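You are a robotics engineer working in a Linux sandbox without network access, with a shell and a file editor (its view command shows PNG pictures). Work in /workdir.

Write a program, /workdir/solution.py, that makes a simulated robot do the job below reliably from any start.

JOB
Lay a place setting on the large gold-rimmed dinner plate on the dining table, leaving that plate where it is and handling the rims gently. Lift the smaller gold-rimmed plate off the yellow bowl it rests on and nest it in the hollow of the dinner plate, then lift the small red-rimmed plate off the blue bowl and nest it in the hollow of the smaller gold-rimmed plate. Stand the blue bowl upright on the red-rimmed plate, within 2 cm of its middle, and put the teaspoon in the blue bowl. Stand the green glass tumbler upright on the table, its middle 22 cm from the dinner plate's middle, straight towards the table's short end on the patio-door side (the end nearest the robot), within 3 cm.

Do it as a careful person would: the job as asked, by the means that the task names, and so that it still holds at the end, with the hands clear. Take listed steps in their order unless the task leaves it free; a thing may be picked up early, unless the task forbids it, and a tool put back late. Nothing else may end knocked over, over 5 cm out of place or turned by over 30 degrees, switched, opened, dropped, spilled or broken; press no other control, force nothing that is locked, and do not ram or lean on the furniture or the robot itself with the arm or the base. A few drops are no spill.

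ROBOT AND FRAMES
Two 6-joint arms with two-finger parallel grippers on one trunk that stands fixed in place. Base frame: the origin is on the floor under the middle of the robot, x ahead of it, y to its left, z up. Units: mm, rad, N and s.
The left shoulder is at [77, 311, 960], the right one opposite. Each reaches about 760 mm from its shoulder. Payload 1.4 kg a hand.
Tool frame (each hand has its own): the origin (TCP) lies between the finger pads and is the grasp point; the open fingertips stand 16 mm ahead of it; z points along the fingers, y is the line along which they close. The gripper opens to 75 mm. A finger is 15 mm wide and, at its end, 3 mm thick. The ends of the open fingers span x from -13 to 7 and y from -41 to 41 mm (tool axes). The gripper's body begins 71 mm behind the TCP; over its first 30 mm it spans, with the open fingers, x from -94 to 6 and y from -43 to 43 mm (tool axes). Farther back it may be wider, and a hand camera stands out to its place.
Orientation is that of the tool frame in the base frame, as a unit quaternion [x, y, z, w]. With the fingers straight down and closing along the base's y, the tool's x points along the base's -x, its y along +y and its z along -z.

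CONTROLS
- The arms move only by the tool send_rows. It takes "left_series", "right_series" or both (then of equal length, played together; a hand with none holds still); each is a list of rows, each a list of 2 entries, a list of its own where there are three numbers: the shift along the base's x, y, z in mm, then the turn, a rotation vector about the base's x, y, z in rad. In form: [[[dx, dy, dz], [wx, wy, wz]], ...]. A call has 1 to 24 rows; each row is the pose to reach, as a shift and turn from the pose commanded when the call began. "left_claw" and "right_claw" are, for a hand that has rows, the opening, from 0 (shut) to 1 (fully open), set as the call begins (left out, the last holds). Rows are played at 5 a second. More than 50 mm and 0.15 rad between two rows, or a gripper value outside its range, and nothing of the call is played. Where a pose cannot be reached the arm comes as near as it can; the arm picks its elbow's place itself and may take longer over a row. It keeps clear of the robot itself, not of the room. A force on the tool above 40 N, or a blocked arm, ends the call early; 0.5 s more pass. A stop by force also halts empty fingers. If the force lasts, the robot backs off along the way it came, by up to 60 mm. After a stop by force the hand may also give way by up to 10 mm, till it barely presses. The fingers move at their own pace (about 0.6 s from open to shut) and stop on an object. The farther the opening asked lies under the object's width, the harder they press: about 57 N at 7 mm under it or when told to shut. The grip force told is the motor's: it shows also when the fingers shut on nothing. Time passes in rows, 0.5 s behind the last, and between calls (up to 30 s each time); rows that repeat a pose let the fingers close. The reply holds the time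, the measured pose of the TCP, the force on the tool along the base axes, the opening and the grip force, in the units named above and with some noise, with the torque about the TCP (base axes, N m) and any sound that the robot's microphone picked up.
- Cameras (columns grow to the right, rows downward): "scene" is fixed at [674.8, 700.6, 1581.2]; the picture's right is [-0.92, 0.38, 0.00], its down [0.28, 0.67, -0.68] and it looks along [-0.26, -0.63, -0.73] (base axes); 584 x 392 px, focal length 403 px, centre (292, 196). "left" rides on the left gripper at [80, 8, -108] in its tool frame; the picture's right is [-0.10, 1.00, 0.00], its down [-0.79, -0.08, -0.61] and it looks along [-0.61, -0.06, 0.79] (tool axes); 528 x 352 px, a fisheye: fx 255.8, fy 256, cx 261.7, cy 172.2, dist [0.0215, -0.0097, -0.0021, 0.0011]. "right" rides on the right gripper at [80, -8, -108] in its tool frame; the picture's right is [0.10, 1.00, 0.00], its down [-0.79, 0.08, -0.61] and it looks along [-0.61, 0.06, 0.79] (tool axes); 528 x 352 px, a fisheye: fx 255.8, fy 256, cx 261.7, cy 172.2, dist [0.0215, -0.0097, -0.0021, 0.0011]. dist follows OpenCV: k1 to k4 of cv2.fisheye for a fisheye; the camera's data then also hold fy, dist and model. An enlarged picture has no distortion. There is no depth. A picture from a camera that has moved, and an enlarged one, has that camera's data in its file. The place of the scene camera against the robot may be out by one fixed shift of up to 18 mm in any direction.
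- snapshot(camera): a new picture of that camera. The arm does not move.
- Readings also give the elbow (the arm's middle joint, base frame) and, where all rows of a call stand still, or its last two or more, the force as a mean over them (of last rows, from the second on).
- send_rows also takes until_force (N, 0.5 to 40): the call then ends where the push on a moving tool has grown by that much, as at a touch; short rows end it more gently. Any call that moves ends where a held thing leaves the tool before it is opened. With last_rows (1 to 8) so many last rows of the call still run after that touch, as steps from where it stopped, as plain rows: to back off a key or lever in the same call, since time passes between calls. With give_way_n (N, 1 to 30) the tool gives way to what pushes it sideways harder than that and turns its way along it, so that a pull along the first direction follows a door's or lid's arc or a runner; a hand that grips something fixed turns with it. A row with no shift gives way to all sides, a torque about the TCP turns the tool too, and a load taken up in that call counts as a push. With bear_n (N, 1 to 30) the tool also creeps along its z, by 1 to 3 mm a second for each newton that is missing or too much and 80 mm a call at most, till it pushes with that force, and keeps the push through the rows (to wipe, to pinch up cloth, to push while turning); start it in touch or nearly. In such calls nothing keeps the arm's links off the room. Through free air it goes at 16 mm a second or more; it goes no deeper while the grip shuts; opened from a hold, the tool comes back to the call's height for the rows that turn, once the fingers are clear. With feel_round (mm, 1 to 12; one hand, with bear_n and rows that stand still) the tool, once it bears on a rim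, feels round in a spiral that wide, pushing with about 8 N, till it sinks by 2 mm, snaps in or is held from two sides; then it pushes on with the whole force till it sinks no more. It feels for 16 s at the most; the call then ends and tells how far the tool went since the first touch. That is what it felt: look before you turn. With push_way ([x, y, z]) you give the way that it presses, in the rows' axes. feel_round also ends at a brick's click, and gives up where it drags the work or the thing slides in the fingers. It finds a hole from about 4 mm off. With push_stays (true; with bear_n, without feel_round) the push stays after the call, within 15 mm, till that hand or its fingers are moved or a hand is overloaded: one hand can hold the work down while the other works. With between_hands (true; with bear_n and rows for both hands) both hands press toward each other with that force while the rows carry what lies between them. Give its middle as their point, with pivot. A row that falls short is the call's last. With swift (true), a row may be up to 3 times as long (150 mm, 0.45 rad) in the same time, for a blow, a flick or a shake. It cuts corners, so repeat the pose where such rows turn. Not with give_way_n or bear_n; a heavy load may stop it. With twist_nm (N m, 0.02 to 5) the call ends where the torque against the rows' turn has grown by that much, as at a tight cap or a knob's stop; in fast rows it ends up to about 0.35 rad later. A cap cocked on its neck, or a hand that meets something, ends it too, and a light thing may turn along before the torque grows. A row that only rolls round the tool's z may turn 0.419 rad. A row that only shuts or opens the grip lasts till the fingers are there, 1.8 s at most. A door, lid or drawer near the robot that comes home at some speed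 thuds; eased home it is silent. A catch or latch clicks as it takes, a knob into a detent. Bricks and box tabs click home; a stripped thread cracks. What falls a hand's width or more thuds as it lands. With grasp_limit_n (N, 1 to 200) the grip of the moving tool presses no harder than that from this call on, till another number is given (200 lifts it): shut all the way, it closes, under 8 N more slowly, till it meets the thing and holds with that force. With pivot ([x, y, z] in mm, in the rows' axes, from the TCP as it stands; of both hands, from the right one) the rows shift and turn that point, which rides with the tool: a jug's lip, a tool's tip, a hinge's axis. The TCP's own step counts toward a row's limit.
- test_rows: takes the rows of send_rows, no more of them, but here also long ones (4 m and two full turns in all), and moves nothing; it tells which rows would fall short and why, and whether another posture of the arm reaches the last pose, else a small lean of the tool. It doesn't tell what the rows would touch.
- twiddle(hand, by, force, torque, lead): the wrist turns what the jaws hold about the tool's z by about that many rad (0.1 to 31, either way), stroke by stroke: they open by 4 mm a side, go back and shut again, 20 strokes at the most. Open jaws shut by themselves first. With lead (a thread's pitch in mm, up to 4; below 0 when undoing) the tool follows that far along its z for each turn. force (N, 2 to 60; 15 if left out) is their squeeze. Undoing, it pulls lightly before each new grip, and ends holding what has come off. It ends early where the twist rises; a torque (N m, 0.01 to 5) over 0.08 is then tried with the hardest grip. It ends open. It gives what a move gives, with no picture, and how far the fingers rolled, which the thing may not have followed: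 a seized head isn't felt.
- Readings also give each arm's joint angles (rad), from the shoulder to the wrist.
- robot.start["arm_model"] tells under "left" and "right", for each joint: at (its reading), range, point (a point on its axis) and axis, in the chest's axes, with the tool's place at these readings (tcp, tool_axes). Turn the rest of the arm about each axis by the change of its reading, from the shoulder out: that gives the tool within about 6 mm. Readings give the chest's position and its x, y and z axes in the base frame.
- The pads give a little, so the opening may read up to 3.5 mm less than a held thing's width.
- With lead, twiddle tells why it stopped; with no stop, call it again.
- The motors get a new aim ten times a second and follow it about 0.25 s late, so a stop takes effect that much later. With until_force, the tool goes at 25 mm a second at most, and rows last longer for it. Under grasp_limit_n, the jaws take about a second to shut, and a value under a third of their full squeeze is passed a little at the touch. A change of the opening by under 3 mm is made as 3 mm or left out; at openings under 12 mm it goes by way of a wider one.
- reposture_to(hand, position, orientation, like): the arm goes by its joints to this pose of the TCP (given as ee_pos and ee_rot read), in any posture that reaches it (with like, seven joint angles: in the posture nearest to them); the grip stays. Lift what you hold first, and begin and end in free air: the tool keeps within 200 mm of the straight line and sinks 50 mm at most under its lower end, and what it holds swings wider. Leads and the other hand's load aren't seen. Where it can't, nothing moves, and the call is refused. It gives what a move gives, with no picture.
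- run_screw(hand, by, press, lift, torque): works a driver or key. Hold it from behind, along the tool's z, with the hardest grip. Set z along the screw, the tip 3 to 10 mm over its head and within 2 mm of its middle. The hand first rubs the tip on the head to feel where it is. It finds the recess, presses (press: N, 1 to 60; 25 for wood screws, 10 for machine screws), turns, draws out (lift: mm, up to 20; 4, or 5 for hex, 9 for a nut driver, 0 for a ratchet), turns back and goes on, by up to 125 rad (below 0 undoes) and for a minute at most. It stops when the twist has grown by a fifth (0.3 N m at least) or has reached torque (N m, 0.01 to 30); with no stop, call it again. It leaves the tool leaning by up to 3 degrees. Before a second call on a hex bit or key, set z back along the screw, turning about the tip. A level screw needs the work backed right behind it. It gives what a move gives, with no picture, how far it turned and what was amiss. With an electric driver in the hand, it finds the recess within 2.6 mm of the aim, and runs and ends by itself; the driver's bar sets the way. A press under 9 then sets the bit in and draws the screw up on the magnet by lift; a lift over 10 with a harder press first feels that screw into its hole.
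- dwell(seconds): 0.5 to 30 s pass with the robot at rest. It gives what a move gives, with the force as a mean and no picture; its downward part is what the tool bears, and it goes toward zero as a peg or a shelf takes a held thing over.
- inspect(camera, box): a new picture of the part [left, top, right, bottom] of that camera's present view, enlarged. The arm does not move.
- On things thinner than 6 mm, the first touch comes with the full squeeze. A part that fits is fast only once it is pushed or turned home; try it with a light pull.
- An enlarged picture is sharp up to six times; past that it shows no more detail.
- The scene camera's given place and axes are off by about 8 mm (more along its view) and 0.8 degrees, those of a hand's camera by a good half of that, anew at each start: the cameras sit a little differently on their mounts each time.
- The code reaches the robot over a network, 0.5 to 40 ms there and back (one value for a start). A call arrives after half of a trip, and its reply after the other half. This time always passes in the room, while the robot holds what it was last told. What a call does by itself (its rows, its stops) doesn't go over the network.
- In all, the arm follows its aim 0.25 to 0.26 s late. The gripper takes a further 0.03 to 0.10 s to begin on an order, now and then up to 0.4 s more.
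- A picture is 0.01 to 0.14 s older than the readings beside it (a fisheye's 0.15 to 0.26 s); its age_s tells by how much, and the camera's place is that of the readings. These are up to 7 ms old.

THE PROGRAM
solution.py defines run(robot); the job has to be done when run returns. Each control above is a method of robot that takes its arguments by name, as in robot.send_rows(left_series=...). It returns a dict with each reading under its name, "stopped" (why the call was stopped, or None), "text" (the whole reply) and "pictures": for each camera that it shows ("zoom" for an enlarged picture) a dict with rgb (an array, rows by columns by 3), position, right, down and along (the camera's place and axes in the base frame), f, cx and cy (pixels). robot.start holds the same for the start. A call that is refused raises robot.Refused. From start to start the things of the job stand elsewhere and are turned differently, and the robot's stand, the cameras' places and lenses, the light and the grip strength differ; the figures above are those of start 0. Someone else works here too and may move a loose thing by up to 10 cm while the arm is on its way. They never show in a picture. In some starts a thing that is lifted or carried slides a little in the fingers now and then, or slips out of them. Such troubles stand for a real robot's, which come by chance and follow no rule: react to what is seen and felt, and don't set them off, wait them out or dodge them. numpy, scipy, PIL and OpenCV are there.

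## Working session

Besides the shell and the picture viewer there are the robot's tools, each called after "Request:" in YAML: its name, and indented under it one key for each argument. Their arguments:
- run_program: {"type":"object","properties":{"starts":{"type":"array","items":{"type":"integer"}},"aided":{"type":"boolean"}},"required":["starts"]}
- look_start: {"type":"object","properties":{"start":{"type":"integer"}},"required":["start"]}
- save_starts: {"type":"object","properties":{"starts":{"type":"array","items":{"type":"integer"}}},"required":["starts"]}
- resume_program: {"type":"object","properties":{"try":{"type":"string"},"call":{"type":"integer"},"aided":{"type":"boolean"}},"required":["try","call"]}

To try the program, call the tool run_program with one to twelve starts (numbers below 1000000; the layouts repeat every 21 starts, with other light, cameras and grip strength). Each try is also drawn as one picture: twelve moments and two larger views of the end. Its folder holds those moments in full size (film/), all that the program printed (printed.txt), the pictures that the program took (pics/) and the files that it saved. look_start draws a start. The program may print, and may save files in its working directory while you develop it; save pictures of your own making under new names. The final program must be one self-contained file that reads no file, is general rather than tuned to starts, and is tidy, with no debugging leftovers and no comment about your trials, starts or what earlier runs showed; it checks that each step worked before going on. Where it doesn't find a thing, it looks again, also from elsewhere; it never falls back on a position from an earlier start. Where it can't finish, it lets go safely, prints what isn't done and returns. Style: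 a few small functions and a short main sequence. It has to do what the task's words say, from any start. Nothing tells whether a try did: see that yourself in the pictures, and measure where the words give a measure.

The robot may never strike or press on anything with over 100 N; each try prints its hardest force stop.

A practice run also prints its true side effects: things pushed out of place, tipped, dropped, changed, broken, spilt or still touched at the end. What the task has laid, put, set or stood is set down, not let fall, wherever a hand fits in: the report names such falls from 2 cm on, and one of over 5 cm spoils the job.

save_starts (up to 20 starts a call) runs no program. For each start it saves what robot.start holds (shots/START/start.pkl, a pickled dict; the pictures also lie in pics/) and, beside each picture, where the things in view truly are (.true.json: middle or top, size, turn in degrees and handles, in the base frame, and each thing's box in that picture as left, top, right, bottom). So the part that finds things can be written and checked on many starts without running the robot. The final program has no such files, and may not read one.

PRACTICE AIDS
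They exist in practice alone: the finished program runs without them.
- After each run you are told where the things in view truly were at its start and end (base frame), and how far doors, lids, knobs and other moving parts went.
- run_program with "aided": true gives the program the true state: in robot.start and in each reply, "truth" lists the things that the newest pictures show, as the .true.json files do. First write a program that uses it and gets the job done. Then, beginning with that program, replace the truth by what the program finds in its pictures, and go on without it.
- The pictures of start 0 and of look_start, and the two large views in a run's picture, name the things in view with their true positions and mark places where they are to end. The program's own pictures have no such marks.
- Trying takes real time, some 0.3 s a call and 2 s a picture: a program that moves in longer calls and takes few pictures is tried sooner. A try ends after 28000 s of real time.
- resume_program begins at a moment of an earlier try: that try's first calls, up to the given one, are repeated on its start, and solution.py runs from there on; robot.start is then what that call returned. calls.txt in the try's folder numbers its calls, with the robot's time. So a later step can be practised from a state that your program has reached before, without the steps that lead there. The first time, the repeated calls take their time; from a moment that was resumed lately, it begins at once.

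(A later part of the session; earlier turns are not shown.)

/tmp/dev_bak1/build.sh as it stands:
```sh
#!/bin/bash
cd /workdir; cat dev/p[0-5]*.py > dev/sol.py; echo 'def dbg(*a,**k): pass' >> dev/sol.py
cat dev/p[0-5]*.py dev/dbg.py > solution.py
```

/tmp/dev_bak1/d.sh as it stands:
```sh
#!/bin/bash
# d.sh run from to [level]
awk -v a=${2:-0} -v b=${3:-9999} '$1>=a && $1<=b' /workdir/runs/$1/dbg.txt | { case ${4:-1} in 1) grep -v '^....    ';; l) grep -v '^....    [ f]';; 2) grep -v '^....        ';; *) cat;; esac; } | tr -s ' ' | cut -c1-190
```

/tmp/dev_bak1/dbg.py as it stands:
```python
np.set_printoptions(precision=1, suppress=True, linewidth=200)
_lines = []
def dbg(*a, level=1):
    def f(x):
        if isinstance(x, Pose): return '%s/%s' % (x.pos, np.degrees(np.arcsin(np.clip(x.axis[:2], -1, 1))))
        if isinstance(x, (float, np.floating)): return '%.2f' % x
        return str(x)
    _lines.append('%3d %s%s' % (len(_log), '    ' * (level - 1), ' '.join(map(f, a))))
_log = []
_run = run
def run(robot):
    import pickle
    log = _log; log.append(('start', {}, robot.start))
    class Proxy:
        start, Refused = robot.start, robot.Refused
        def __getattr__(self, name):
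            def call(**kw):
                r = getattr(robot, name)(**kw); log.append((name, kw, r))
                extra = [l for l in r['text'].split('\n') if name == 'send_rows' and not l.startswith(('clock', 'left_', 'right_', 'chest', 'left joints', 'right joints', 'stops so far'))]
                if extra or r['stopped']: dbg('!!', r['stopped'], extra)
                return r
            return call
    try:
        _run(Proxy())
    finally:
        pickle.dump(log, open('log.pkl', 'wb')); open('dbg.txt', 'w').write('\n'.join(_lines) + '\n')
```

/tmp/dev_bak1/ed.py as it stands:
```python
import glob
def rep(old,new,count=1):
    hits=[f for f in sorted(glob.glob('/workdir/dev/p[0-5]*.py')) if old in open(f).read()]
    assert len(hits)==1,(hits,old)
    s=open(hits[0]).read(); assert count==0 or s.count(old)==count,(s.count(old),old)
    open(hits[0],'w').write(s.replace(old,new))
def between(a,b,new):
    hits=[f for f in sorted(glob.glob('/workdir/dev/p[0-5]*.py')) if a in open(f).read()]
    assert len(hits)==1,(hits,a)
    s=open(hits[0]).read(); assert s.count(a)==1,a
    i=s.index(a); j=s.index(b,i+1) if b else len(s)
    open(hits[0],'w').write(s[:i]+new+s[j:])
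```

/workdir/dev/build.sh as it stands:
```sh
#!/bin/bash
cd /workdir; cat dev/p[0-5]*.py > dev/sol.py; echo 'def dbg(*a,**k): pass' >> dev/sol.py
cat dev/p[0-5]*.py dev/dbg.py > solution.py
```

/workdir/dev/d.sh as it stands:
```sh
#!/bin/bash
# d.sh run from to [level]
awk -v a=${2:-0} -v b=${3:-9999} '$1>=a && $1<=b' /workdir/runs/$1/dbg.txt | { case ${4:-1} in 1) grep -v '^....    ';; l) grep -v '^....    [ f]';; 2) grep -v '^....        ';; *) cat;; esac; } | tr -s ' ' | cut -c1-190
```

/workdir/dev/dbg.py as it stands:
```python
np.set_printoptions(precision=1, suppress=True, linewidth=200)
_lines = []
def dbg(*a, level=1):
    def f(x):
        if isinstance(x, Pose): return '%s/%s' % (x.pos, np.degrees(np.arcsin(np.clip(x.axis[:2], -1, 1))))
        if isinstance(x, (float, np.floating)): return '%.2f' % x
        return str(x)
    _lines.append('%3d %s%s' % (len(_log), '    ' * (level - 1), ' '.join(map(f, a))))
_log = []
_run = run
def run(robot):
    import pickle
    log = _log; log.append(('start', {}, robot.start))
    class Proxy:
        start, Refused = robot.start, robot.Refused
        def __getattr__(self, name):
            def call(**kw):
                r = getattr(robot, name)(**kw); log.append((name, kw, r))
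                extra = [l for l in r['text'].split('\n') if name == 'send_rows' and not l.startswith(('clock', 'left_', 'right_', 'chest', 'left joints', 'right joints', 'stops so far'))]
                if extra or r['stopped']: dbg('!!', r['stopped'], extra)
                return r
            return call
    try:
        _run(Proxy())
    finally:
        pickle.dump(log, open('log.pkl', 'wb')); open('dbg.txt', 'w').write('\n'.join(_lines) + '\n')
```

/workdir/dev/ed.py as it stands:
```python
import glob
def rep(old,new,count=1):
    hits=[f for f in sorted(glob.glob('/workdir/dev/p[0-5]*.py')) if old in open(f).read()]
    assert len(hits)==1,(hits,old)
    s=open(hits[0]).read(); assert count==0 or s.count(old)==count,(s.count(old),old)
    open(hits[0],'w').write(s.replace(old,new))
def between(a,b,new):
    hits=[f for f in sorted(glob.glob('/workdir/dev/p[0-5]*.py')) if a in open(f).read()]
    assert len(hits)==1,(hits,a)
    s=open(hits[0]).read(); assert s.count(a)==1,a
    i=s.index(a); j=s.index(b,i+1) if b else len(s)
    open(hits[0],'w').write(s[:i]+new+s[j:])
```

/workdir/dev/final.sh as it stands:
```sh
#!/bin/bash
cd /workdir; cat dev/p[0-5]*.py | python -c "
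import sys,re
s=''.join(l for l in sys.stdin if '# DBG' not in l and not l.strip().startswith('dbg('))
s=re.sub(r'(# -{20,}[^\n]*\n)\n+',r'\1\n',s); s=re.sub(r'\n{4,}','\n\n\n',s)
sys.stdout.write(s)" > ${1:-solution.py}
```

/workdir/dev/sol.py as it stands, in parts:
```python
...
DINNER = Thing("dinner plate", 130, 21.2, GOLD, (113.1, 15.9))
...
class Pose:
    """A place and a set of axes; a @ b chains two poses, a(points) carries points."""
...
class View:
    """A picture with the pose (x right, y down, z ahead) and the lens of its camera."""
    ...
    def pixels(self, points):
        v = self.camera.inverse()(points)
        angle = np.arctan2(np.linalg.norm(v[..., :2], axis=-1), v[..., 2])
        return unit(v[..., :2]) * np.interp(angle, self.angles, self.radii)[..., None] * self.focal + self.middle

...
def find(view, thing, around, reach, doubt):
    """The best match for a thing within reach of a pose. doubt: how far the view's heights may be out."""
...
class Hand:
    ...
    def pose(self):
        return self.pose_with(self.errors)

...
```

Request:
run_program:
  starts: [172,174]
  aided: true

```text
start 172: the program ran to its end; ended at 926 s after 415 calls; force stops 0; side effects: none; picture: runs/030_start172/film.png
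truly, at the start (base frame, mm): gold rimmed dessert plate middle [530.0, 220.0, 859.0], turned -180.0 degrees; gold rimmed dinner plate middle [523.0, -80.0, 781.0], turned 180.0 degrees; holiday side plate middle [530.0, -309.0, 834.0], turned -180.0 degrees; blue cereal bowl middle [530.0, -310.0, 802.0], turned -180.0 degrees; green juice tumbler middle [306.0, -137.0, 813.0], turned -107.0 degrees; teaspoon middle [303.0, 49.0, 773.0], turned -68.0 degrees; yellow latte bowl middle [530.0, 220.0, 810.0], turned -180.0 degrees; pewter centerpiece dish middle [520.0, 650.0, 810.0], turned -180.0 degrees; red ceramic tree middle [830.0, 250.0, 880.0], turned -180.0 degrees
truly, at the end (base frame, mm): gold rimmed dessert plate middle [521.0, -79.0, 782.0], turned 142.0 degrees; gold rimmed dinner plate middle [523.0, -80.0, 781.0], turned 180.0 degrees; holiday side plate middle [522.0, -81.0, 785.0], turned -160.0 degrees; blue cereal bowl middle [519.0, -81.0, 813.0], turned -163.0 degrees; green juice tumbler middle [519.0, -294.0, 813.0], turned -107.0 degrees; teaspoon middle [303.0, 49.0, 773.0], turned -68.0 degrees; yellow latte bowl middle [530.0, 220.0, 810.0], turned -180.0 degrees; pewter centerpiece dish middle [520.0, 650.0, 810.0], turned -180.0 degrees
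mode 0
Setback with the teaspoon: the teaspoon is nowhere to be seen
Setback with the teaspoon: the teaspoon is nowhere to be seen
Setback with the teaspoon: the teaspoon is nowhere to be seen
Setback with the teaspoon: the teaspoon is nowhere to be seen
Setback with the teaspoon: the teaspoon is nowhere to be seen
Not in place: teaspoon.

start 174: the program ran to its end; ended at 403 s after 422 calls; force stops 0; side effects: none; picture: runs/030_start174/film.png
truly, at the start (base frame, mm): gold rimmed dessert plate middle [480.0, 220.0, 859.0], turned -180.0 degrees; gold rimmed dinner plate middle [449.0, -75.0, 781.0], turned 180.0 degrees; holiday side plate middle [480.0, -309.0, 834.0], turned -180.0 degrees; blue cereal bowl middle [480.0, -310.0, 802.0], turned -180.0 degrees; green juice tumbler middle [341.0, -295.0, 813.0], turned 16.0 degrees; teaspoon middle [282.0, 172.0, 773.0], turned -114.0 degrees; yellow latte bowl middle [480.0, 220.0, 810.0], turned -180.0 degrees; pewter centerpiece dish middle [470.0, 650.0, 810.0], turned -180.0 degrees; red ceramic tree middle [780.0, 250.0, 880.0], turned -180.0 degrees
truly, at the end (base frame, mm): gold rimmed dessert plate middle [447.0, -77.0, 782.0], turned 148.0 degrees; gold rimmed dinner plate middle [449.0, -75.0, 781.0], turned 180.0 degrees; holiday side plate middle [446.0, -77.0, 785.0], turned -150.0 degrees; blue cereal bowl middle [444.0, -77.0, 813.0], turned -174.0 degrees; green juice tumbler middle [449.0, -294.0, 813.0], turned 17.0 degrees; teaspoon middle [464.0, -80.0, 821.0], turned 171.0 degrees; yellow latte bowl middle [480.0, 220.0, 810.0], turned 180.0 degrees; pewter centerpiece dish middle [470.0, 650.0, 810.0], turned -180.0 degrees
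mode 1
The place is laid.
```

```bash
cd /workdir && bash dev/final.sh && grep -n -E '#|"""' solution.py | cut -c1-150 | sed -n '1,200p' | awk 'NR<=22 || /# /' ; grep -n -i -E 'dbg|truth|open\(|pickle|trial|start [0-9]' solution.py; sed -n '/^# -* taking/,/^def approach/p' solution.py; tail -75 solution.py
```

```text
1:"""Lays a place setting: two plates, the bowl and the teaspoon on the dinner plate, the tumbler beside it.
4:"""
16:BEAM_FRONT, BEAM_TOP = 145, 865  # the beam that carries the arms
17:BARRED = 1000  # the cost of a pose that must not be used
22:# ring: radius and height of the circle where the white inside meets the coloured rim.
23:# enough: how much of its outline the scene camera must see for the thing to count as found.
34:FLOOR, GLASS_FOOT = 4.3, 25.5  # the thickness of a dish's floor, the radius of the tumbler's foot
35:RIM_SLOPE, CARRY_PITCH = 18, 10  # degrees below level: a plate's rim, and the fingers that carry a plate
36:CLEAR = 0.53  # how much of an outline a hand's camera must see where the thing is expected
38:# The job, in its order: where each thing goes from which base and how closely, how wide the fingers open for it and
39:# how hard they hold. The robot faces the table's long side, so the patio-door end lies along -y.
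48:# Outlines of the spoon's handle and head; x runs from its middle towards the head.
55:# Outline of one open finger in tool axes, as straight pieces.
58:# Cuts through a finger, from its tip back: z, thickness and least x.
63:# For each joint: how far its aim must lead it against friction and, at most, a load; how far its reading may be off.
67:STICKING = 10  # how far friction alone can keep the hand behind its aim
72:    """A step did not work out; it may be tried again."""
75:# ---------------------------------------------------------------- geometry
100:    """Distance as seen from above."""
105:    """Whether places lie on the stretch of table that the arms can work on."""
115:    """Tool axes with the fingers along heading, pitch below level; at roll 0 they close sideways (degrees)."""
121:    """A place and a set of axes; a @ b chains two poses, a(points) carries points."""
164:# Where to search, and how far around: the whole working area, then its parts.
169:# ---------------------------------------------------------------- seeing
171:# seen: how much of the outline the picture bears out (0 to 1). doubt: covariance of the shift and the lean.
345:    upright = [50, 50, 2, 0.001, 0.001]  # it may shift on the table, but hardly rise or lean
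347:    by_body, by_mouth = guess([15, 45, 80]), guess([85])  # from steeply above only the mouth looks green
469:# ---------------------------------------------------------------- moving
520:        self.errors = np.zeros(9)  # a shift, then an angle for each joint
522:        self.strain, self.sag = np.zeros((2, 6))  # how far the aim leads each joint, against friction and a load
657:# ---------------------------------------------------------------- the table and what is on it
667:        self.missed = []  # poses of the tool in which it did not get hold of a thing
801:                    out = np.abs(out - 17) - 20  # hollow, with its wall thickened outwards
845:            if self.scene.camera.pos[0] < 620:  # a camera this far back looks past the arms
863:# ---------------------------------------------------------------- planning
865:# start and rest: the thing's poses where it is taken and let go. grip: the tool's pose in the thing's axes.
934:    if thing is BOWL:  # at arm's length it touches down on the near edge of its foot
937:    if thing is SPOON:  # head first, the handle over the rim
970:    if thing is DESSERT:  # the heaviest load makes a straight wrist sag
1015:# ---------------------------------------------------------------- taking and setting down
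1157:# ---------------------------------------------------------------- the job
# ---------------------------------------------------------------- taking and setting down

def place_for(table, thing):
    step = STEPS[thing]
    return table.where[step.base].pos + step.offset


def approach(table, thing):
    else:
        hand.land(plan.rest @ plan.grip)
    hand.grip(STEPS[thing].opening)
    hand.glide(hand.pose.backed(55).moved(35 * UP), pace=8)


def let_go(table):
    """Sets down whatever a hand still holds, right where it is, and takes the hands away."""
    for hand in 3 * table.hands:
        with suppress(Setback, table.robot.Refused):
            if hand.holding:
                hand.sink(hand.pose.pos[2] - TABLE + STICKING)
            if hand.shut:
                hand.grip(min(hand.width + 20, FULL_OPENING))
            if hand.pose.pos[2] < TABLE + 160:
                hand.glide(hand.pose.backed(40), pace=8)
                hand.glide(hand.pose.moved(60 * UP))
            table.park(hand)


# ---------------------------------------------------------------- the job

def in_place(table, thing, margin):
    """Looks whether a thing is where the job wants it, with a margin to spare."""
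    if thing is SPOON:
        return table.empty_bowl is not None and changed_area(table.empty_bowl, table.look_into_bowl()) > 350
    pose = table.locate(thing)
    table.nearby(STEPS[thing].base)
    place, within = place_for(table, thing), STEPS[thing].within - margin
    return apart(pose.pos, place) < within and abs(pose.pos[2] - place[2]) < 8 and tilt_of(pose.axis) < 4


def move(table, thing):
    """Takes a thing to its place. While it is in the air, or in the bowl, it has no pose on the table."""
    plan = approach(table, thing)
    take(table, thing, plan)
    del table.where[thing]
    plan = lower(table, thing, carry(table, thing, plan))
    if thing is not SPOON:
        table.where[thing] = plan.rest
    (lay_plate if thing in PLATES else set_down)(thing, plan)
    table.park(plan.hand)


def put_in_place(table, thing):
    """Moves a thing to its place, anew if it falls on the way or ends up askew; tells whether it got there."""
    for _ in range(ATTEMPTS):
        try:
            move(table, thing)
        except Setback as setback:
            print(f"Setback with the {thing.name}: {setback}")
            let_go(table)
        if (thing in table.where or thing is SPOON) and in_place(table, thing, margin=4):
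            return True
    return False


def still_in_place(table, thing):
    """Checks a thing once more at the end and puts it right if need be. The plates are covered by then."""
    return thing in PLATES or in_place(table, thing, margin=2) or put_in_place(table, thing)


def run(robot):
    table, done = Table(robot), [DINNER]
    try:
        table.survey()
        for thing, step in STEPS.items():
            if step.base in done and put_in_place(table, thing):
                done.append(thing)
        done = [thing for thing in done if still_in_place(table, thing)]
    except (Setback, robot.Refused) as setback:
        print(f"Giving up: {setback}")
        let_go(table)
    undone = [thing.name for thing in STEPS if thing not in done]
    print(f"Not in place: {', '.join(undone)}." if undone else "The place is laid.")
```

```bash
cd /workdir/dev && python - <<'E'
from ed import *
rep('    for hand in 3 * table.hands:\n','    for hand in 3 * table.hands:  # several rounds, since a stop may cut one short\n')
E
cd .. && bash dev/final.sh && python -c "import solution; print(solution.run)" && cp solution.py bak/final_a.py && md5sum solution.py
```

```text
<function run at 0x7f882a7cdb20>
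1eb1459cbdb3e7c94364ddac18ae1bf6  solution.py
```

Request:
run_program:
  starts: [182,183,184,185,186,187,188,189,190,191,192]

```text
start 182: the program ran to its end; ended at 312 s after 219 calls; force stops 0; side effects: none; picture: runs/031_start182/film.png
truly, at the start (base frame, mm): gold rimmed dessert plate middle [480.0, 270.0, 859.0], turned -180.0 degrees; gold rimmed dinner plate middle [551.0, 23.0, 781.0], turned 180.0 degrees; holiday side plate middle [480.0, -259.0, 834.0], turned -180.0 degrees; blue cereal bowl middle [480.0, -260.0, 802.0], turned -180.0 degrees; green juice tumbler middle [233.0, -41.0, 813.0], turned -136.0 degrees; teaspoon middle [288.0, 180.0, 773.0], turned -177.0 degrees; yellow latte bowl middle [480.0, 270.0, 810.0], turned -180.0 degrees; red ceramic tree middle [780.0, 300.0, 880.0], turned -180.0 degrees; pewter centerpiece dish middle [470.0, 700.0, 810.0], turned -180.0 degrees
truly, at the end (base frame, mm): gold rimmed dessert plate middle [550.0, 25.0, 782.0], turned 169.0 degrees; gold rimmed dinner plate middle [551.0, 23.0, 781.0], turned -180.0 degrees; holiday side plate middle [550.0, 23.0, 785.0], turned 179.0 degrees; blue cereal bowl middle [552.0, 22.0, 813.0], turned 178.0 degrees; green juice tumbler middle [563.0, -192.0, 813.0], turned -133.0 degrees; teaspoon middle [573.0, 23.0, 820.0], turned -179.0 degrees; yellow latte bowl middle [480.0, 270.0, 810.0], turned 179.0 degrees
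The place is laid.

start 183: the program ran to its end; ended at 301 s after 210 calls; force stops 0; side effects: none; picture: runs/031_start183/film.png
truly, at the start (base frame, mm): gold rimmed dessert plate middle [480.0, 320.0, 859.0], turned -180.0 degrees; gold rimmed dinner plate middle [444.0, 98.0, 781.0], turned 180.0 degrees; holiday side plate middle [480.0, -209.0, 834.0], turned -180.0 degrees; blue cereal bowl middle [480.0, -210.0, 802.0], turned -180.0 degrees; green juice tumbler middle [311.0, -164.0, 813.0], turned 99.0 degrees; teaspoon middle [314.0, 296.0, 773.0], turned 34.0 degrees; pewter centerpiece dish middle [470.0, 750.0, 810.0], turned -180.0 degrees; yellow latte bowl middle [480.0, 320.0, 810.0], turned -180.0 degrees
truly, at the end (base frame, mm): gold rimmed dessert plate middle [439.0, 98.0, 782.0], turned 160.0 degrees; gold rimmed dinner plate middle [444.0, 98.0, 781.0], turned -180.0 degrees; holiday side plate middle [440.0, 96.0, 785.0], turned -177.0 degrees; blue cereal bowl middle [440.0, 94.0, 813.0], turned -176.0 degrees; green juice tumbler middle [442.0, -116.0, 813.0], turned 103.0 degrees; teaspoon middle [437.0, 74.0, 821.0], turned 80.0 degrees; yellow latte bowl middle [480.0, 320.0, 810.0], turned 180.0 degrees
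The place is laid.

start 184: the program ran to its end; ended at 313 s after 210 calls; force stops 0; side effects: none; picture: runs/031_start184/film.png
truly, at the start (base frame, mm): gold rimmed dessert plate middle [480.0, 270.0, 859.0], turned -180.0 degrees; gold rimmed dinner plate middle [520.0, 19.0, 781.0], turned 180.0 degrees; holiday side plate middle [480.0, -259.0, 834.0], turned -180.0 degrees; blue cereal bowl middle [480.0, -260.0, 802.0], turned -180.0 degrees; green juice tumbler middle [251.0, -88.0, 813.0], turned 100.0 degrees; teaspoon middle [313.0, 228.0, 773.0], turned -85.0 degrees; pewter centerpiece dish middle [470.0, 700.0, 810.0], turned -180.0 degrees; yellow latte bowl middle [480.0, 270.0, 810.0], turned -180.0 degrees
truly, at the end (base frame, mm): gold rimmed dessert plate middle [519.0, 20.0, 782.0], turned 158.0 degrees; gold rimmed dinner plate middle [520.0, 19.0, 781.0], turned -180.0 degrees; holiday side plate middle [520.0, 19.0, 785.0], turned 180.0 degrees; blue cereal bowl middle [519.0, 19.0, 813.0], turned 179.0 degrees; green juice tumbler middle [525.0, -194.0, 813.0], turned 95.0 degrees; teaspoon middle [540.0, 21.0, 820.0], turned -172.0 degrees; yellow latte bowl middle [480.0, 270.0, 810.0], turned -180.0 degrees
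The place is laid.

start 185: the program ran to its end; ended at 294 s after 209 calls; force stops 0; side effects: none; picture: runs/031_start185/film.png
truly, at the start (base frame, mm): gold rimmed dessert plate middle [530.0, 270.0, 859.0], turned -180.0 degrees; gold rimmed dinner plate middle [528.0, 20.0, 781.0], turned 180.0 degrees; holiday side plate middle [530.0, -259.0, 834.0], turned -180.0 degrees; blue cereal bowl middle [530.0, -260.0, 802.0], turned -180.0 degrees; green juice tumbler middle [334.0, -201.0, 813.0], turned -100.0 degrees; teaspoon middle [333.0, 272.0, 773.0], turned -1.0 degrees; yellow latte bowl middle [530.0, 270.0, 810.0], turned -180.0 degrees; pewter centerpiece dish middle [520.0, 700.0, 810.0], turned -180.0 degrees; red ceramic tree middle [830.0, 300.0, 880.0], turned -180.0 degrees
truly, at the end (base frame, mm): gold rimmed dessert plate middle [525.0, 21.0, 782.0], turned 159.0 degrees; gold rimmed dinner plate middle [528.0, 20.0, 781.0], turned -180.0 degrees; holiday side plate middle [526.0, 20.0, 785.0], turned 172.0 degrees; blue cereal bowl middle [527.0, 21.0, 813.0], turned -180.0 degrees; green juice tumbler middle [530.0, -200.0, 813.0], turned -101.0 degrees; teaspoon middle [510.0, -2.0, 822.0], turned 47.0 degrees; yellow latte bowl middle [530.0, 270.0, 810.0], turned 180.0 degrees
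The place is laid.

start 186: the program ran to its end; ended at 298 s after 211 calls; force stops 0; side effects: none; picture: runs/031_start186/film.png
truly, at the start (base frame, mm): gold rimmed dessert plate middle [530.0, 270.0, 859.0], turned -180.0 degrees; gold rimmed dinner plate middle [522.0, 11.0, 781.0], turned 180.0 degrees; holiday side plate middle [530.0, -259.0, 834.0], turned -180.0 degrees; blue cereal bowl middle [530.0, -260.0, 802.0], turned -180.0 degrees; green juice tumbler middle [273.0, -254.0, 813.0], turned -97.0 degrees; teaspoon middle [301.0, 287.0, 773.0], turned -78.0 degrees; yellow latte bowl middle [530.0, 270.0, 810.0], turned -180.0 degrees; pewter centerpiece dish middle [520.0, 700.0, 810.0], turned -180.0 degrees; red ceramic tree middle [830.0, 300.0, 880.0], turned -180.0 degrees
truly, at the end (base frame, mm): gold rimmed dessert plate middle [521.0, 13.0, 782.0], turned 159.0 degrees; gold rimmed dinner plate middle [522.0, 11.0, 781.0], turned -180.0 degrees; holiday side plate middle [524.0, 12.0, 785.0], turned 175.0 degrees; blue cereal bowl middle [525.0, 12.0, 813.0], turned -175.0 degrees; green juice tumbler middle [521.0, -208.0, 813.0], turned -97.0 degrees; teaspoon middle [546.0, 16.0, 820.0], turned -171.0 degrees; yellow latte bowl middle [530.0, 270.0, 810.0], turned 180.0 degrees
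The place is laid.

start 187: the program ran to its end; ended at 395 s after 233 calls; force stops 0; side effects: none; picture: runs/031_start187/film.png
truly, at the start (base frame, mm): gold rimmed dessert plate middle [530.0, 320.0, 859.0], turned -180.0 degrees; gold rimmed dinner plate middle [534.0, 56.0, 781.0], turned 180.0 degrees; holiday side plate middle [530.0, -209.0, 834.0], turned -180.0 degrees; blue cereal bowl middle [530.0, -210.0, 802.0], turned -180.0 degrees; green juice tumbler middle [361.0, -172.0, 813.0], turned 174.0 degrees; teaspoon middle [329.0, 273.0, 773.0], turned -151.0 degrees; pewter centerpiece dish middle [520.0, 750.0, 810.0], turned -180.0 degrees; yellow latte bowl middle [530.0, 320.0, 810.0], turned -180.0 degrees
truly, at the end (base frame, mm): gold rimmed dessert plate middle [535.0, 55.0, 782.0], turned 148.0 degrees; gold rimmed dinner plate middle [534.0, 56.0, 781.0], turned 180.0 degrees; holiday side plate middle [537.0, 52.0, 785.0], turned 163.0 degrees; blue cereal bowl middle [538.0, 55.0, 813.0], turned 178.0 degrees; green juice tumbler middle [528.0, -165.0, 813.0], turned 175.0 degrees; teaspoon middle [557.0, 62.0, 821.0], turned -162.0 degrees
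The place is laid.

start 188: the program ran to its end; ended at 374 s after 258 calls; force stops 0; side effects: none; picture: runs/031_start188/film.png
truly, at the start (base frame, mm): gold rimmed dessert plate middle [580.0, 220.0, 859.0], turned -180.0 degrees; gold rimmed dinner plate middle [604.0, -78.0, 781.0], turned 180.0 degrees; holiday side plate middle [580.0, -309.0, 834.0], turned -180.0 degrees; blue cereal bowl middle [580.0, -310.0, 802.0], turned -180.0 degrees; green juice tumbler middle [331.0, -292.0, 813.0], turned 136.0 degrees; teaspoon middle [425.0, 205.0, 773.0], turned 64.0 degrees; yellow latte bowl middle [580.0, 220.0, 810.0], turned -180.0 degrees; pewter centerpiece dish middle [570.0, 650.0, 810.0], turned -180.0 degrees
truly, at the end (base frame, mm): gold rimmed dessert plate middle [598.0, -83.0, 782.0], turned 151.0 degrees; gold rimmed dinner plate middle [596.0, -84.0, 781.0], turned 171.0 degrees; holiday side plate middle [601.0, -84.0, 785.0], turned 153.0 degrees; blue cereal bowl middle [594.0, -78.0, 813.0], turned -174.0 degrees; green juice tumbler middle [602.0, -304.0, 813.0], turned 135.0 degrees; teaspoon middle [599.0, -102.0, 822.0], turned 76.0 degrees; yellow latte bowl middle [580.0, 220.0, 810.0], turned 180.0 degrees
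Setback with the teaspoon: stopped in row 12 (left hand): the held thing left the tool; the commanded pose is now the measured one
The place is laid.

start 189: the program ran to its end; ended at 314 s after 213 calls; force stops 0; side effects: none; picture: runs/031_start189/film.png
truly, at the start (base frame, mm): gold rimmed dessert plate middle [530.0, 320.0, 859.0], turned -180.0 degrees; gold rimmed dinner plate middle [614.0, 19.0, 781.0], turned 180.0 degrees; holiday side plate middle [530.0, -209.0, 834.0], turned -180.0 degrees; blue cereal bowl middle [530.0, -210.0, 802.0], turned -180.0 degrees; green juice tumbler middle [311.0, -146.0, 813.0], turned 94.0 degrees; teaspoon middle [357.0, 115.0, 773.0], turned -21.0 degrees; yellow latte bowl middle [530.0, 320.0, 810.0], turned -180.0 degrees; pewter centerpiece dish middle [520.0, 750.0, 810.0], turned -180.0 degrees
truly, at the end (base frame, mm): gold rimmed dessert plate middle [611.0, 21.0, 782.0], turned 160.0 degrees; gold rimmed dinner plate middle [614.0, 19.0, 781.0], turned 180.0 degrees; holiday side plate middle [613.0, 21.0, 785.0], turned -150.0 degrees; blue cereal bowl middle [611.0, 21.0, 813.0], turned 178.0 degrees; green juice tumbler middle [611.0, -196.0, 813.0], turned 95.0 degrees; teaspoon middle [596.0, 2.0, 821.0], turned 28.0 degrees; yellow latte bowl middle [530.0, 320.0, 810.0], turned 180.0 degrees
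The place is laid.

start 190: the program ran to its end; ended at 379 s after 247 calls; force stops 0; side effects: none; picture: runs/031_start190/film.png
truly, at the start (base frame, mm): gold rimmed dessert plate middle [530.0, 320.0, 859.0], turned -180.0 degrees; gold rimmed dinner plate middle [562.0, 48.0, 781.0], turned 180.0 degrees; holiday side plate middle [530.0, -209.0, 834.0], turned -180.0 degrees; blue cereal bowl middle [530.0, -210.0, 802.0], turned -180.0 degrees; green juice tumbler middle [285.0, -74.0, 813.0], turned 137.0 degrees; teaspoon middle [372.0, 268.0, 773.0], turned 51.0 degrees; pewter centerpiece dish middle [520.0, 750.0, 810.0], turned -180.0 degrees; yellow latte bowl middle [530.0, 320.0, 810.0], turned -180.0 degrees
truly, at the end (base frame, mm): gold rimmed dessert plate middle [561.0, 46.0, 782.0], turned 149.0 degrees; gold rimmed dinner plate middle [562.0, 48.0, 781.0], turned -180.0 degrees; holiday side plate middle [563.0, 46.0, 785.0], turned -179.0 degrees; blue cereal bowl middle [561.0, 45.0, 813.0], turned -175.0 degrees; green juice tumbler middle [566.0, -176.0, 813.0], turned 132.0 degrees; teaspoon middle [559.0, 23.0, 821.0], turned 71.0 degrees; yellow latte bowl middle [530.0, 320.0, 810.0], turned 180.0 degrees
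The place is laid.

start 191: the program ran to its end; ended at 392 s after 265 calls; force stops 0; side effects: none; picture: runs/031_start191/film.png
truly, at the start (base frame, mm): gold rimmed dessert plate middle [530.0, 220.0, 859.0], turned -180.0 degrees; gold rimmed dinner plate middle [582.0, -58.0, 781.0], turned 180.0 degrees; holiday side plate middle [530.0, -309.0, 834.0], turned -180.0 degrees; blue cereal bowl middle [530.0, -310.0, 802.0], turned -180.0 degrees; green juice tumbler middle [286.0, -63.0, 813.0], turned 25.0 degrees; teaspoon middle [345.0, 115.0, 773.0], turned 100.0 degrees; yellow latte bowl middle [530.0, 220.0, 810.0], turned -180.0 degrees; pewter centerpiece dish middle [520.0, 650.0, 810.0], turned -180.0 degrees; red ceramic tree middle [830.0, 250.0, 880.0], turned -180.0 degrees
truly, at the end (base frame, mm): gold rimmed dessert plate middle [578.0, -56.0, 782.0], turned 160.0 degrees; gold rimmed dinner plate middle [582.0, -58.0, 781.0], turned 180.0 degrees; holiday side plate middle [579.0, -59.0, 785.0], turned -177.0 degrees; blue cereal bowl middle [576.0, -56.0, 813.0], turned -161.0 degrees; green juice tumbler middle [591.0, -273.0, 813.0], turned 26.0 degrees; teaspoon middle [584.0, -74.0, 820.0], turned 114.0 degrees; yellow latte bowl middle [530.0, 220.0, 810.0], turned 180.0 degrees; pewter centerpiece dish middle [520.0, 650.0, 810.0], turned -180.0 degrees
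Setback with the blue bowl: stopped in row 13 (right hand): the held thing left the tool; the commanded pose is now the measured one
Setback with the teaspoon: stopped in row 6 (left hand): the held thing left the tool; the commanded pose is now the measured one
The place is laid.

start 192: the program ran to its end; ended at 303 s after 212 calls; force stops 0; side effects: none; picture: runs/031_start192/film.png
truly, at the start (base frame, mm): gold rimmed dessert plate middle [480.0, 270.0, 859.0], turned -180.0 degrees; gold rimmed dinner plate middle [443.0, 7.0, 781.0], turned 180.0 degrees; holiday side plate middle [480.0, -259.0, 834.0], turned -180.0 degrees; blue cereal bowl middle [480.0, -260.0, 802.0], turned -180.0 degrees; green juice tumbler middle [239.0, -246.0, 813.0], turned -2.0 degrees; teaspoon middle [265.0, 261.0, 773.0], turned 102.0 degrees; pewter centerpiece dish middle [470.0, 700.0, 810.0], turned -180.0 degrees; yellow latte bowl middle [480.0, 270.0, 810.0], turned -180.0 degrees
truly, at the end (base frame, mm): gold rimmed dessert plate middle [441.0, 7.0, 782.0], turned 159.0 degrees; gold rimmed dinner plate middle [443.0, 7.0, 781.0], turned 180.0 degrees; holiday side plate middle [442.0, 8.0, 785.0], turned -179.0 degrees; blue cereal bowl middle [444.0, 8.0, 813.0], turned -176.0 degrees; green juice tumbler middle [444.0, -205.0, 813.0], turned 0.0 degrees; teaspoon middle [439.0, -13.0, 821.0], turned 81.0 degrees; yellow latte bowl middle [480.0, 270.0, 810.0], turned 180.0 degrees
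The place is laid.
```

View /workdir/runs/031_start188/film.png

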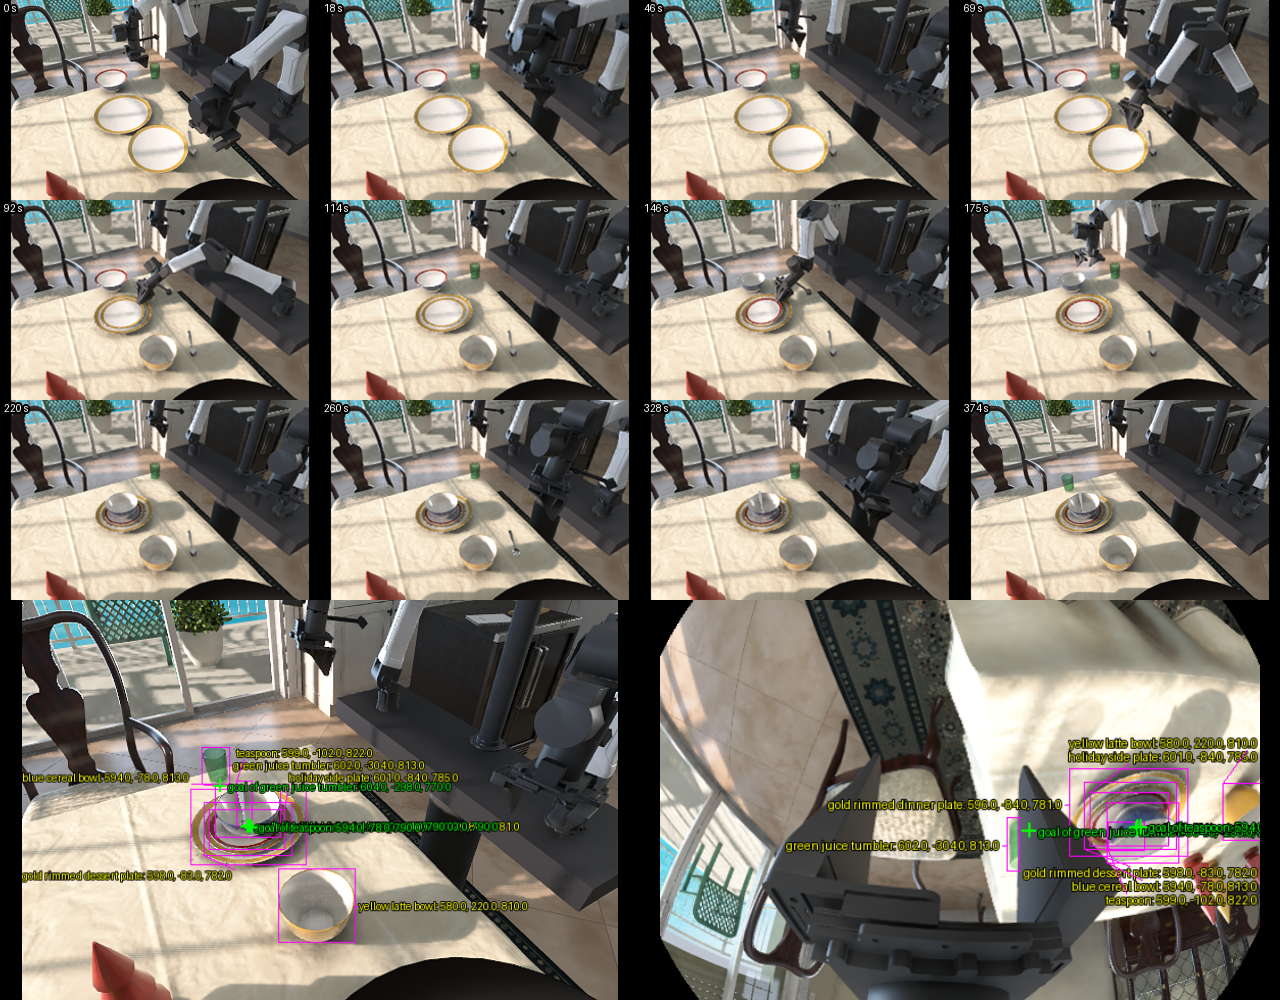

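```bash
cd /workdir && ls runs/031_start188; cat runs/031_start188/pics/010_zoom.json | head -c 600; echo; cat > dev/track.py <<'E'
import sys,glob,json,cv2,numpy as np
sys.path.insert(0,'/workdir/dev')
from sol import *
np.set_printoptions(precision=1,suppress=True)
around=Pose([float(sys.argv[2]),float(sys.argv[3]),770])
for f in sorted(glob.glob(f'/workdir/runs/{sys.argv[1]}/pics/*_zoom.json')):
    p=json.load(open(f)); p['rgb']=cv2.imread(f[:-5]+'.png')[...,::-1]
    v=View(p); c=v.pixels(around.pos[None])[0]
    if not (0<c[0]<p['rgb'].shape[1] and 0<c[1]<p['rgb'].shape[0]): continue
    s=find(v,DINNER,around,60,45)
    if s.seen>0.5: print(f[-13:-10],s.pose.pos,round(s.seen,2),end=' | ')
E
python dev/track.py 031_start188 604 -78
```

```text
calls.txt
film
film.png
pics
printed.txt
solution.py
{"position": [783.7, 605.5, 1417.7], "right": [-0.8828, 0.4697, 0.0], "down": [0.2914, 0.5478, -0.7842], "along": [-0.3683, -0.6924, -0.6204], "f": 387.8, "cx": 292.0, "cy": 196.0, "age_s": 0.022}
007 [615.4 -67.6 794.3] 1.0 | 008 [615.1 -68.9 792.9] 1.0 | 009 [615.4 -67.7 794.2] 1.0 | 010 [615.4 -67.7 794.2] 1.0 | 011 [615.2 -68.7 793.1] 0.67 | 012 [615.4 -67.6 794.3] 1.0 | 017 [615.1 -68.8 793. ] 0.67 | 018 [615.1 -68.9 792.9] 1.0 | 021 [615.1 -68.8 793. ] 0.67 | 022 [615.1 -68.9 792.9] 1.0 | 026 [615.1 -68.8 793. ] 0.67 | 027 [615.1 -68.9 792.9] 1.0 | 031 [615.1 -68.8 793.1] 0.67 | 032 [615.1 -68.8 793. ] 1.0 | 038 [615.1 -68.9 792.9] 1.0 | 042 [615.1 -68.9 792.9] 1.0 | 046 [615.4 -67.9 793.9] 1.0 | 049 [615.1 -68.8 793. ] 0.67 | 051 [615.1 -68.9 792.9] 1.0 | 052 [615.1 -68.8 793. ] 0.67 | 062 [615.2 -68.8 793.1] 0.67 | 070 [615.2 -68.5 793.3] 0.87 | 072 [615.1 -68.9 792.9] 0.78 | 079 [615.1 -69.  792.9] 0.71 | 096 [607.5 -75.1 793. ] 1.0 | 097 [607.5 -75.2 793. ] 1.0 |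 102 [607.5 -75.2 793. ] 1.0 | 121 [607.5 -75.3 792.9] 0.74 | 125 [607.5 -75.2 793. ] 0.77 | 138 [607.5 -75.3 792.9] 1.0 | 139 [607.5 -75.3 792.9] 1.0 | 143 [607.5 -75.3 792.9] 1.0 | 159 [607.4 -75.5 792.8] 0.78 | 160 [607.4 -75.4 792.8] 0.53 | 162 [607.4 -75.5 792.8] 0.65 | 172 [607.4 -75.4 792.8] 0.65 | 173 [607.5 -75.4 792.9] 0.75 | 176 [607.5 -75.4 792.8] 0.65 | 177 [607.5 -75.4 792.8] 0.65 | 178 [607.8 -74.5 794. ] 0.65 | 180 [607.5 -75.4 792.8] 0.65 | 182 [607.5 -75.4 792.9] 0.68 | 210 [607.4 -75.5 792.8] 0.65 | 211 [607.5 -75.3 792.9] 0.68 | 214 [607.5 -75.4 792.8] 0.65 | 215 [607.5 -75.5 792.8] 0.65 | 216 [607.8 -74.4 794.1] 0.65 | 219 [607.5 -75.4 792.8] 0.65 | 220 [607.5 -75.3 792.9] 0.68 | 242 [607.4 -75.5 792.8] 0.62 | 254 [607.5 -75.4 792.8] 0.66 | 255 [607.5 -75.4 792.8] 0.76 | 258 [607.4 -75.4 792.8] 0.69 | 259 [607.5 -75.2 793. ] 0.76 | 271 [607.5 -75.3 792.9] 0.76 | 289 [607.5 -75.3 792.9] 0.76 | 290 [607.4 -75.4 792.8] 0.69 | 291 [607.4 -75.4 792.9] 0.76 | 292 [607.4 -75.4 792.8] 0.69 | 293 [607.5 -75.4 792.8] 0.76 | 295 [607.5 -75.2 792.9] 0.76 | 
```

```bash
cd /workdir && bash dev/build.sh && python - <<'E'
import cv2,glob,numpy as np
fs=sorted(glob.glob('/workdir/runs/031_start188/pics/0[789]*.png')); print([f.split('/')[-1][:-4] for f in fs])
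E
sed -n 60,85p runs/031_start188/calls.txt | tr '\n' ';'
```

```text
['070_zoom', '072_zoom', '073_zoom', '079_zoom', '096_zoom', '097_zoom', '098_zoom', '099_zoom']
60 78.8 s send_rows;61 78.8 s inspect;62 78.9 s inspect;63 81.3 s send_rows;64 82.3 s send_rows;65 83.2 s send_rows;66 84.2 s send_rows;67 84.2 s inspect;68 85.3 s send_rows;69 86.7 s send_rows;70 87.8 s send_rows;71 89.1 s send_rows;72 90.4 s send_rows;73 91.7 s send_rows;74 93.7 s send_rows;75 96.2 s send_rows;76 97.9 s send_rows;77 103.0 s send_rows;78 108.2 s send_rows;79 113.3 s send_rows;80 113.3 s inspect;81 113.5 s inspect;82 113.7 s inspect;83 113.8 s inspect;84 114.0 s inspect;85 114.2 s inspect;
```

Request:
run_program:
  starts: [188]
  aided: true

```text
start 188: the program ran to its end; ended at 307 s after 247 calls; force stops 0; side effects: none; picture: runs/032_start188/film.png
truly, at the start (base frame, mm): gold rimmed dessert plate middle [580.0, 220.0, 859.0], turned -180.0 degrees; gold rimmed dinner plate middle [604.0, -78.0, 781.0], turned 180.0 degrees; holiday side plate middle [580.0, -309.0, 834.0], turned -180.0 degrees; blue cereal bowl middle [580.0, -310.0, 802.0], turned -180.0 degrees; green juice tumbler middle [331.0, -292.0, 813.0], turned 136.0 degrees; teaspoon middle [425.0, 205.0, 773.0], turned 64.0 degrees; yellow latte bowl middle [580.0, 220.0, 810.0], turned -180.0 degrees; pewter centerpiece dish middle [570.0, 650.0, 810.0], turned -180.0 degrees
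truly, at the end (base frame, mm): gold rimmed dessert plate middle [600.0, -77.0, 782.0], turned 154.0 degrees; gold rimmed dinner plate middle [599.0, -80.0, 781.0], turned 175.0 degrees; holiday side plate middle [602.0, -78.0, 785.0], turned 153.0 degrees; blue cereal bowl middle [595.0, -73.0, 813.0], turned 179.0 degrees; green juice tumbler middle [604.0, -299.0, 813.0], turned 134.0 degrees; teaspoon middle [593.0, -95.0, 821.0], turned 63.0 degrees; yellow latte bowl middle [580.0, 220.0, 810.0], turned 180.0 degrees
The place is laid.
```

```bash
cd /workdir && bash dev/d.sh 032_start188 0 84 3 | grep -v -E 'find (green|yellow|blue|red)|right' | awk '$1<50 && /mount|errors/ || $1>=50' | cut -c1-150
```

```text
 14 mount left [-1. 3.7 8.2] 0.83
 18 mount left [-1. 3.8 8.3] 0.97
 19 errors [-12.1 20.9 2.5] [ 0.2 -0.4 -0.3 -3.8 0.3 -1.6]
 20 errors [-10.2 11.7 1.6] [ 0.3 -0.4 -0.3 -3.9 -0.6 -3.4]
 25 errors [7.9 3.7 1.7] [ 0. -0. -0.1 -0.6 -0.9 0.2]
 29 errors [9.1 1.8 1.5] [-0.1 -0. -0. -0.6 -0.9 -0.4]
 41 errors [-10.9 11.5 2.5] [ 0.3 -0.2 -0.2 -4. -0.4 -3.4]
 50 go [ 1.2 -0.6 5. ] [-0.6 -0.4 0.1] [ 3.3 -1.1 -9.5] 2.90
 51 lift dessert [ 578 224 905 9 -180] tip [521.9 196. 894.8] pitch 10.01 w 2.90 F [ 3.3 -1.1 -9.5]
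 52 find smaller gold-rimmed plate [589.2 234. 896.7]/[-8.8 -3.3] 0.96
 52 held [589.3 230.1 898.4]/[-6.6 -4.6] [589.2 234. 896.7]/[-8.8 -3.3] tip [23.4 0.2 -6.1]
 53 go [ 0.5 -1.9 -2.9] [-0.3 -0. -0.1] [-7.6 13.2 0.1] 2.90
 54 over dessert [601 -76 914 10 161] tip [539.1 -80.1 906.4] pitch 9.99 w 2.90 F [-7.6 13.2 0.1]
 55 find dinner plate [615.1 -68.9 770. ]/[0. 0.] 0.81
 56 find smaller gold-rimmed plate [613.3 -66.7 905.5]/[-9.3 -2.3] 0.61
 56 held [615.2 -66.7 908.3]/[-9. -2.] [613.3 -66.7 905.5]/[-9.3 -2.3] tip [25.8 -0.1 -3.3]
 57 go [ 0. 5.1 -0.2] [ 1. -0.5 0.9] [ 3.5 -7.7 -4.8] 2.90
 58 go [ 1.9 -1.1 12. ] [-0.7 -1.3 0.6] [ 0.3 0.1 -3.2] 2.90
 59 go [-0.9 1.2 -1. ] [0.8 0.2 0.2] [ 7.9 -12. -8.6] 2.90
 60 low dessert [603 -78 803 6 160] tip [544.8 -82.9 817.4] pitch 24.91 w 2.90 F [ 7.9 -12. -8.6]
 61 find smaller gold-rimmed plate [613.6 -69.3 795.2]/[5.4 1.6] 0.96
 61 held [616.4 -70.7 797.2]/[5.2 1.8] [613.6 -69.3 795.2]/[5.4 1.6] tip [28. -1.9 -1.4]
 62 go [-1.5 2.6 -7.9] [ 0.8 0.5 -0. ] [-0.1 0.7 -2.2] 2.90
 63 go [-0.2 -1.1 -1.3] [0.3 0.5 0.2] [-0.9 0.8 -1.3] 2.90
 64 go [ 0.7 -0.1 1.8] [-0.2 -0.2 0.2] [-1.4 1. -1.5] 2.90
 65 touch dessert [605 -76 788 5 161] tip [546. -82.8 799.7] pitch 25.18 w 2.90 F [-1.4 1. -1.5]
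 67 go [ 0.7 -2.6 4.2] [-0.5 -0.1 -0.1] [ 2.4 -3.6 -0.7] 12.80
 68 flat dessert [605 -77 784 2 161] tip [543.6 -80.7 782.6] pitch 29.01 w 12.80 F [ 2.4 -3.6 -0.7]
 69 go [ -8.1 -7. -12.3] [ 0.6 2.5 -1.8] [-5.1 12.2 3.9] 12.80
 70 out dessert [599 -77 782 0 154] tip [518.5 -79.6 805.4] pitch 26.70 w 12.80 F [-5.1 12.2 3.9]
 71 go [ 0.7 -0.6 4.6] [-0.6 -0.7 0.2] [ 6.1 -9.1 -3.1] 13.00
 75 find smaller gold-rimmed plate [610.1 -67.7 774.3]/[ 0. -0.] 1.00
 76 find dinner plate [610.5 -71.4 769.9]/[-0. 0.] 1.00
 76 RESULT smaller gold-rimmed plate [-0.4 3.6 0.1] 0.02
 80 find smaller gold-rimmed plate [610. -67.8 774.3]/[ 0. -0.] 1.00
 84 errors [9.5 5.5 0.7] [ 0.1 -0.4 0.2 -0.5 -1. 0.3]
```

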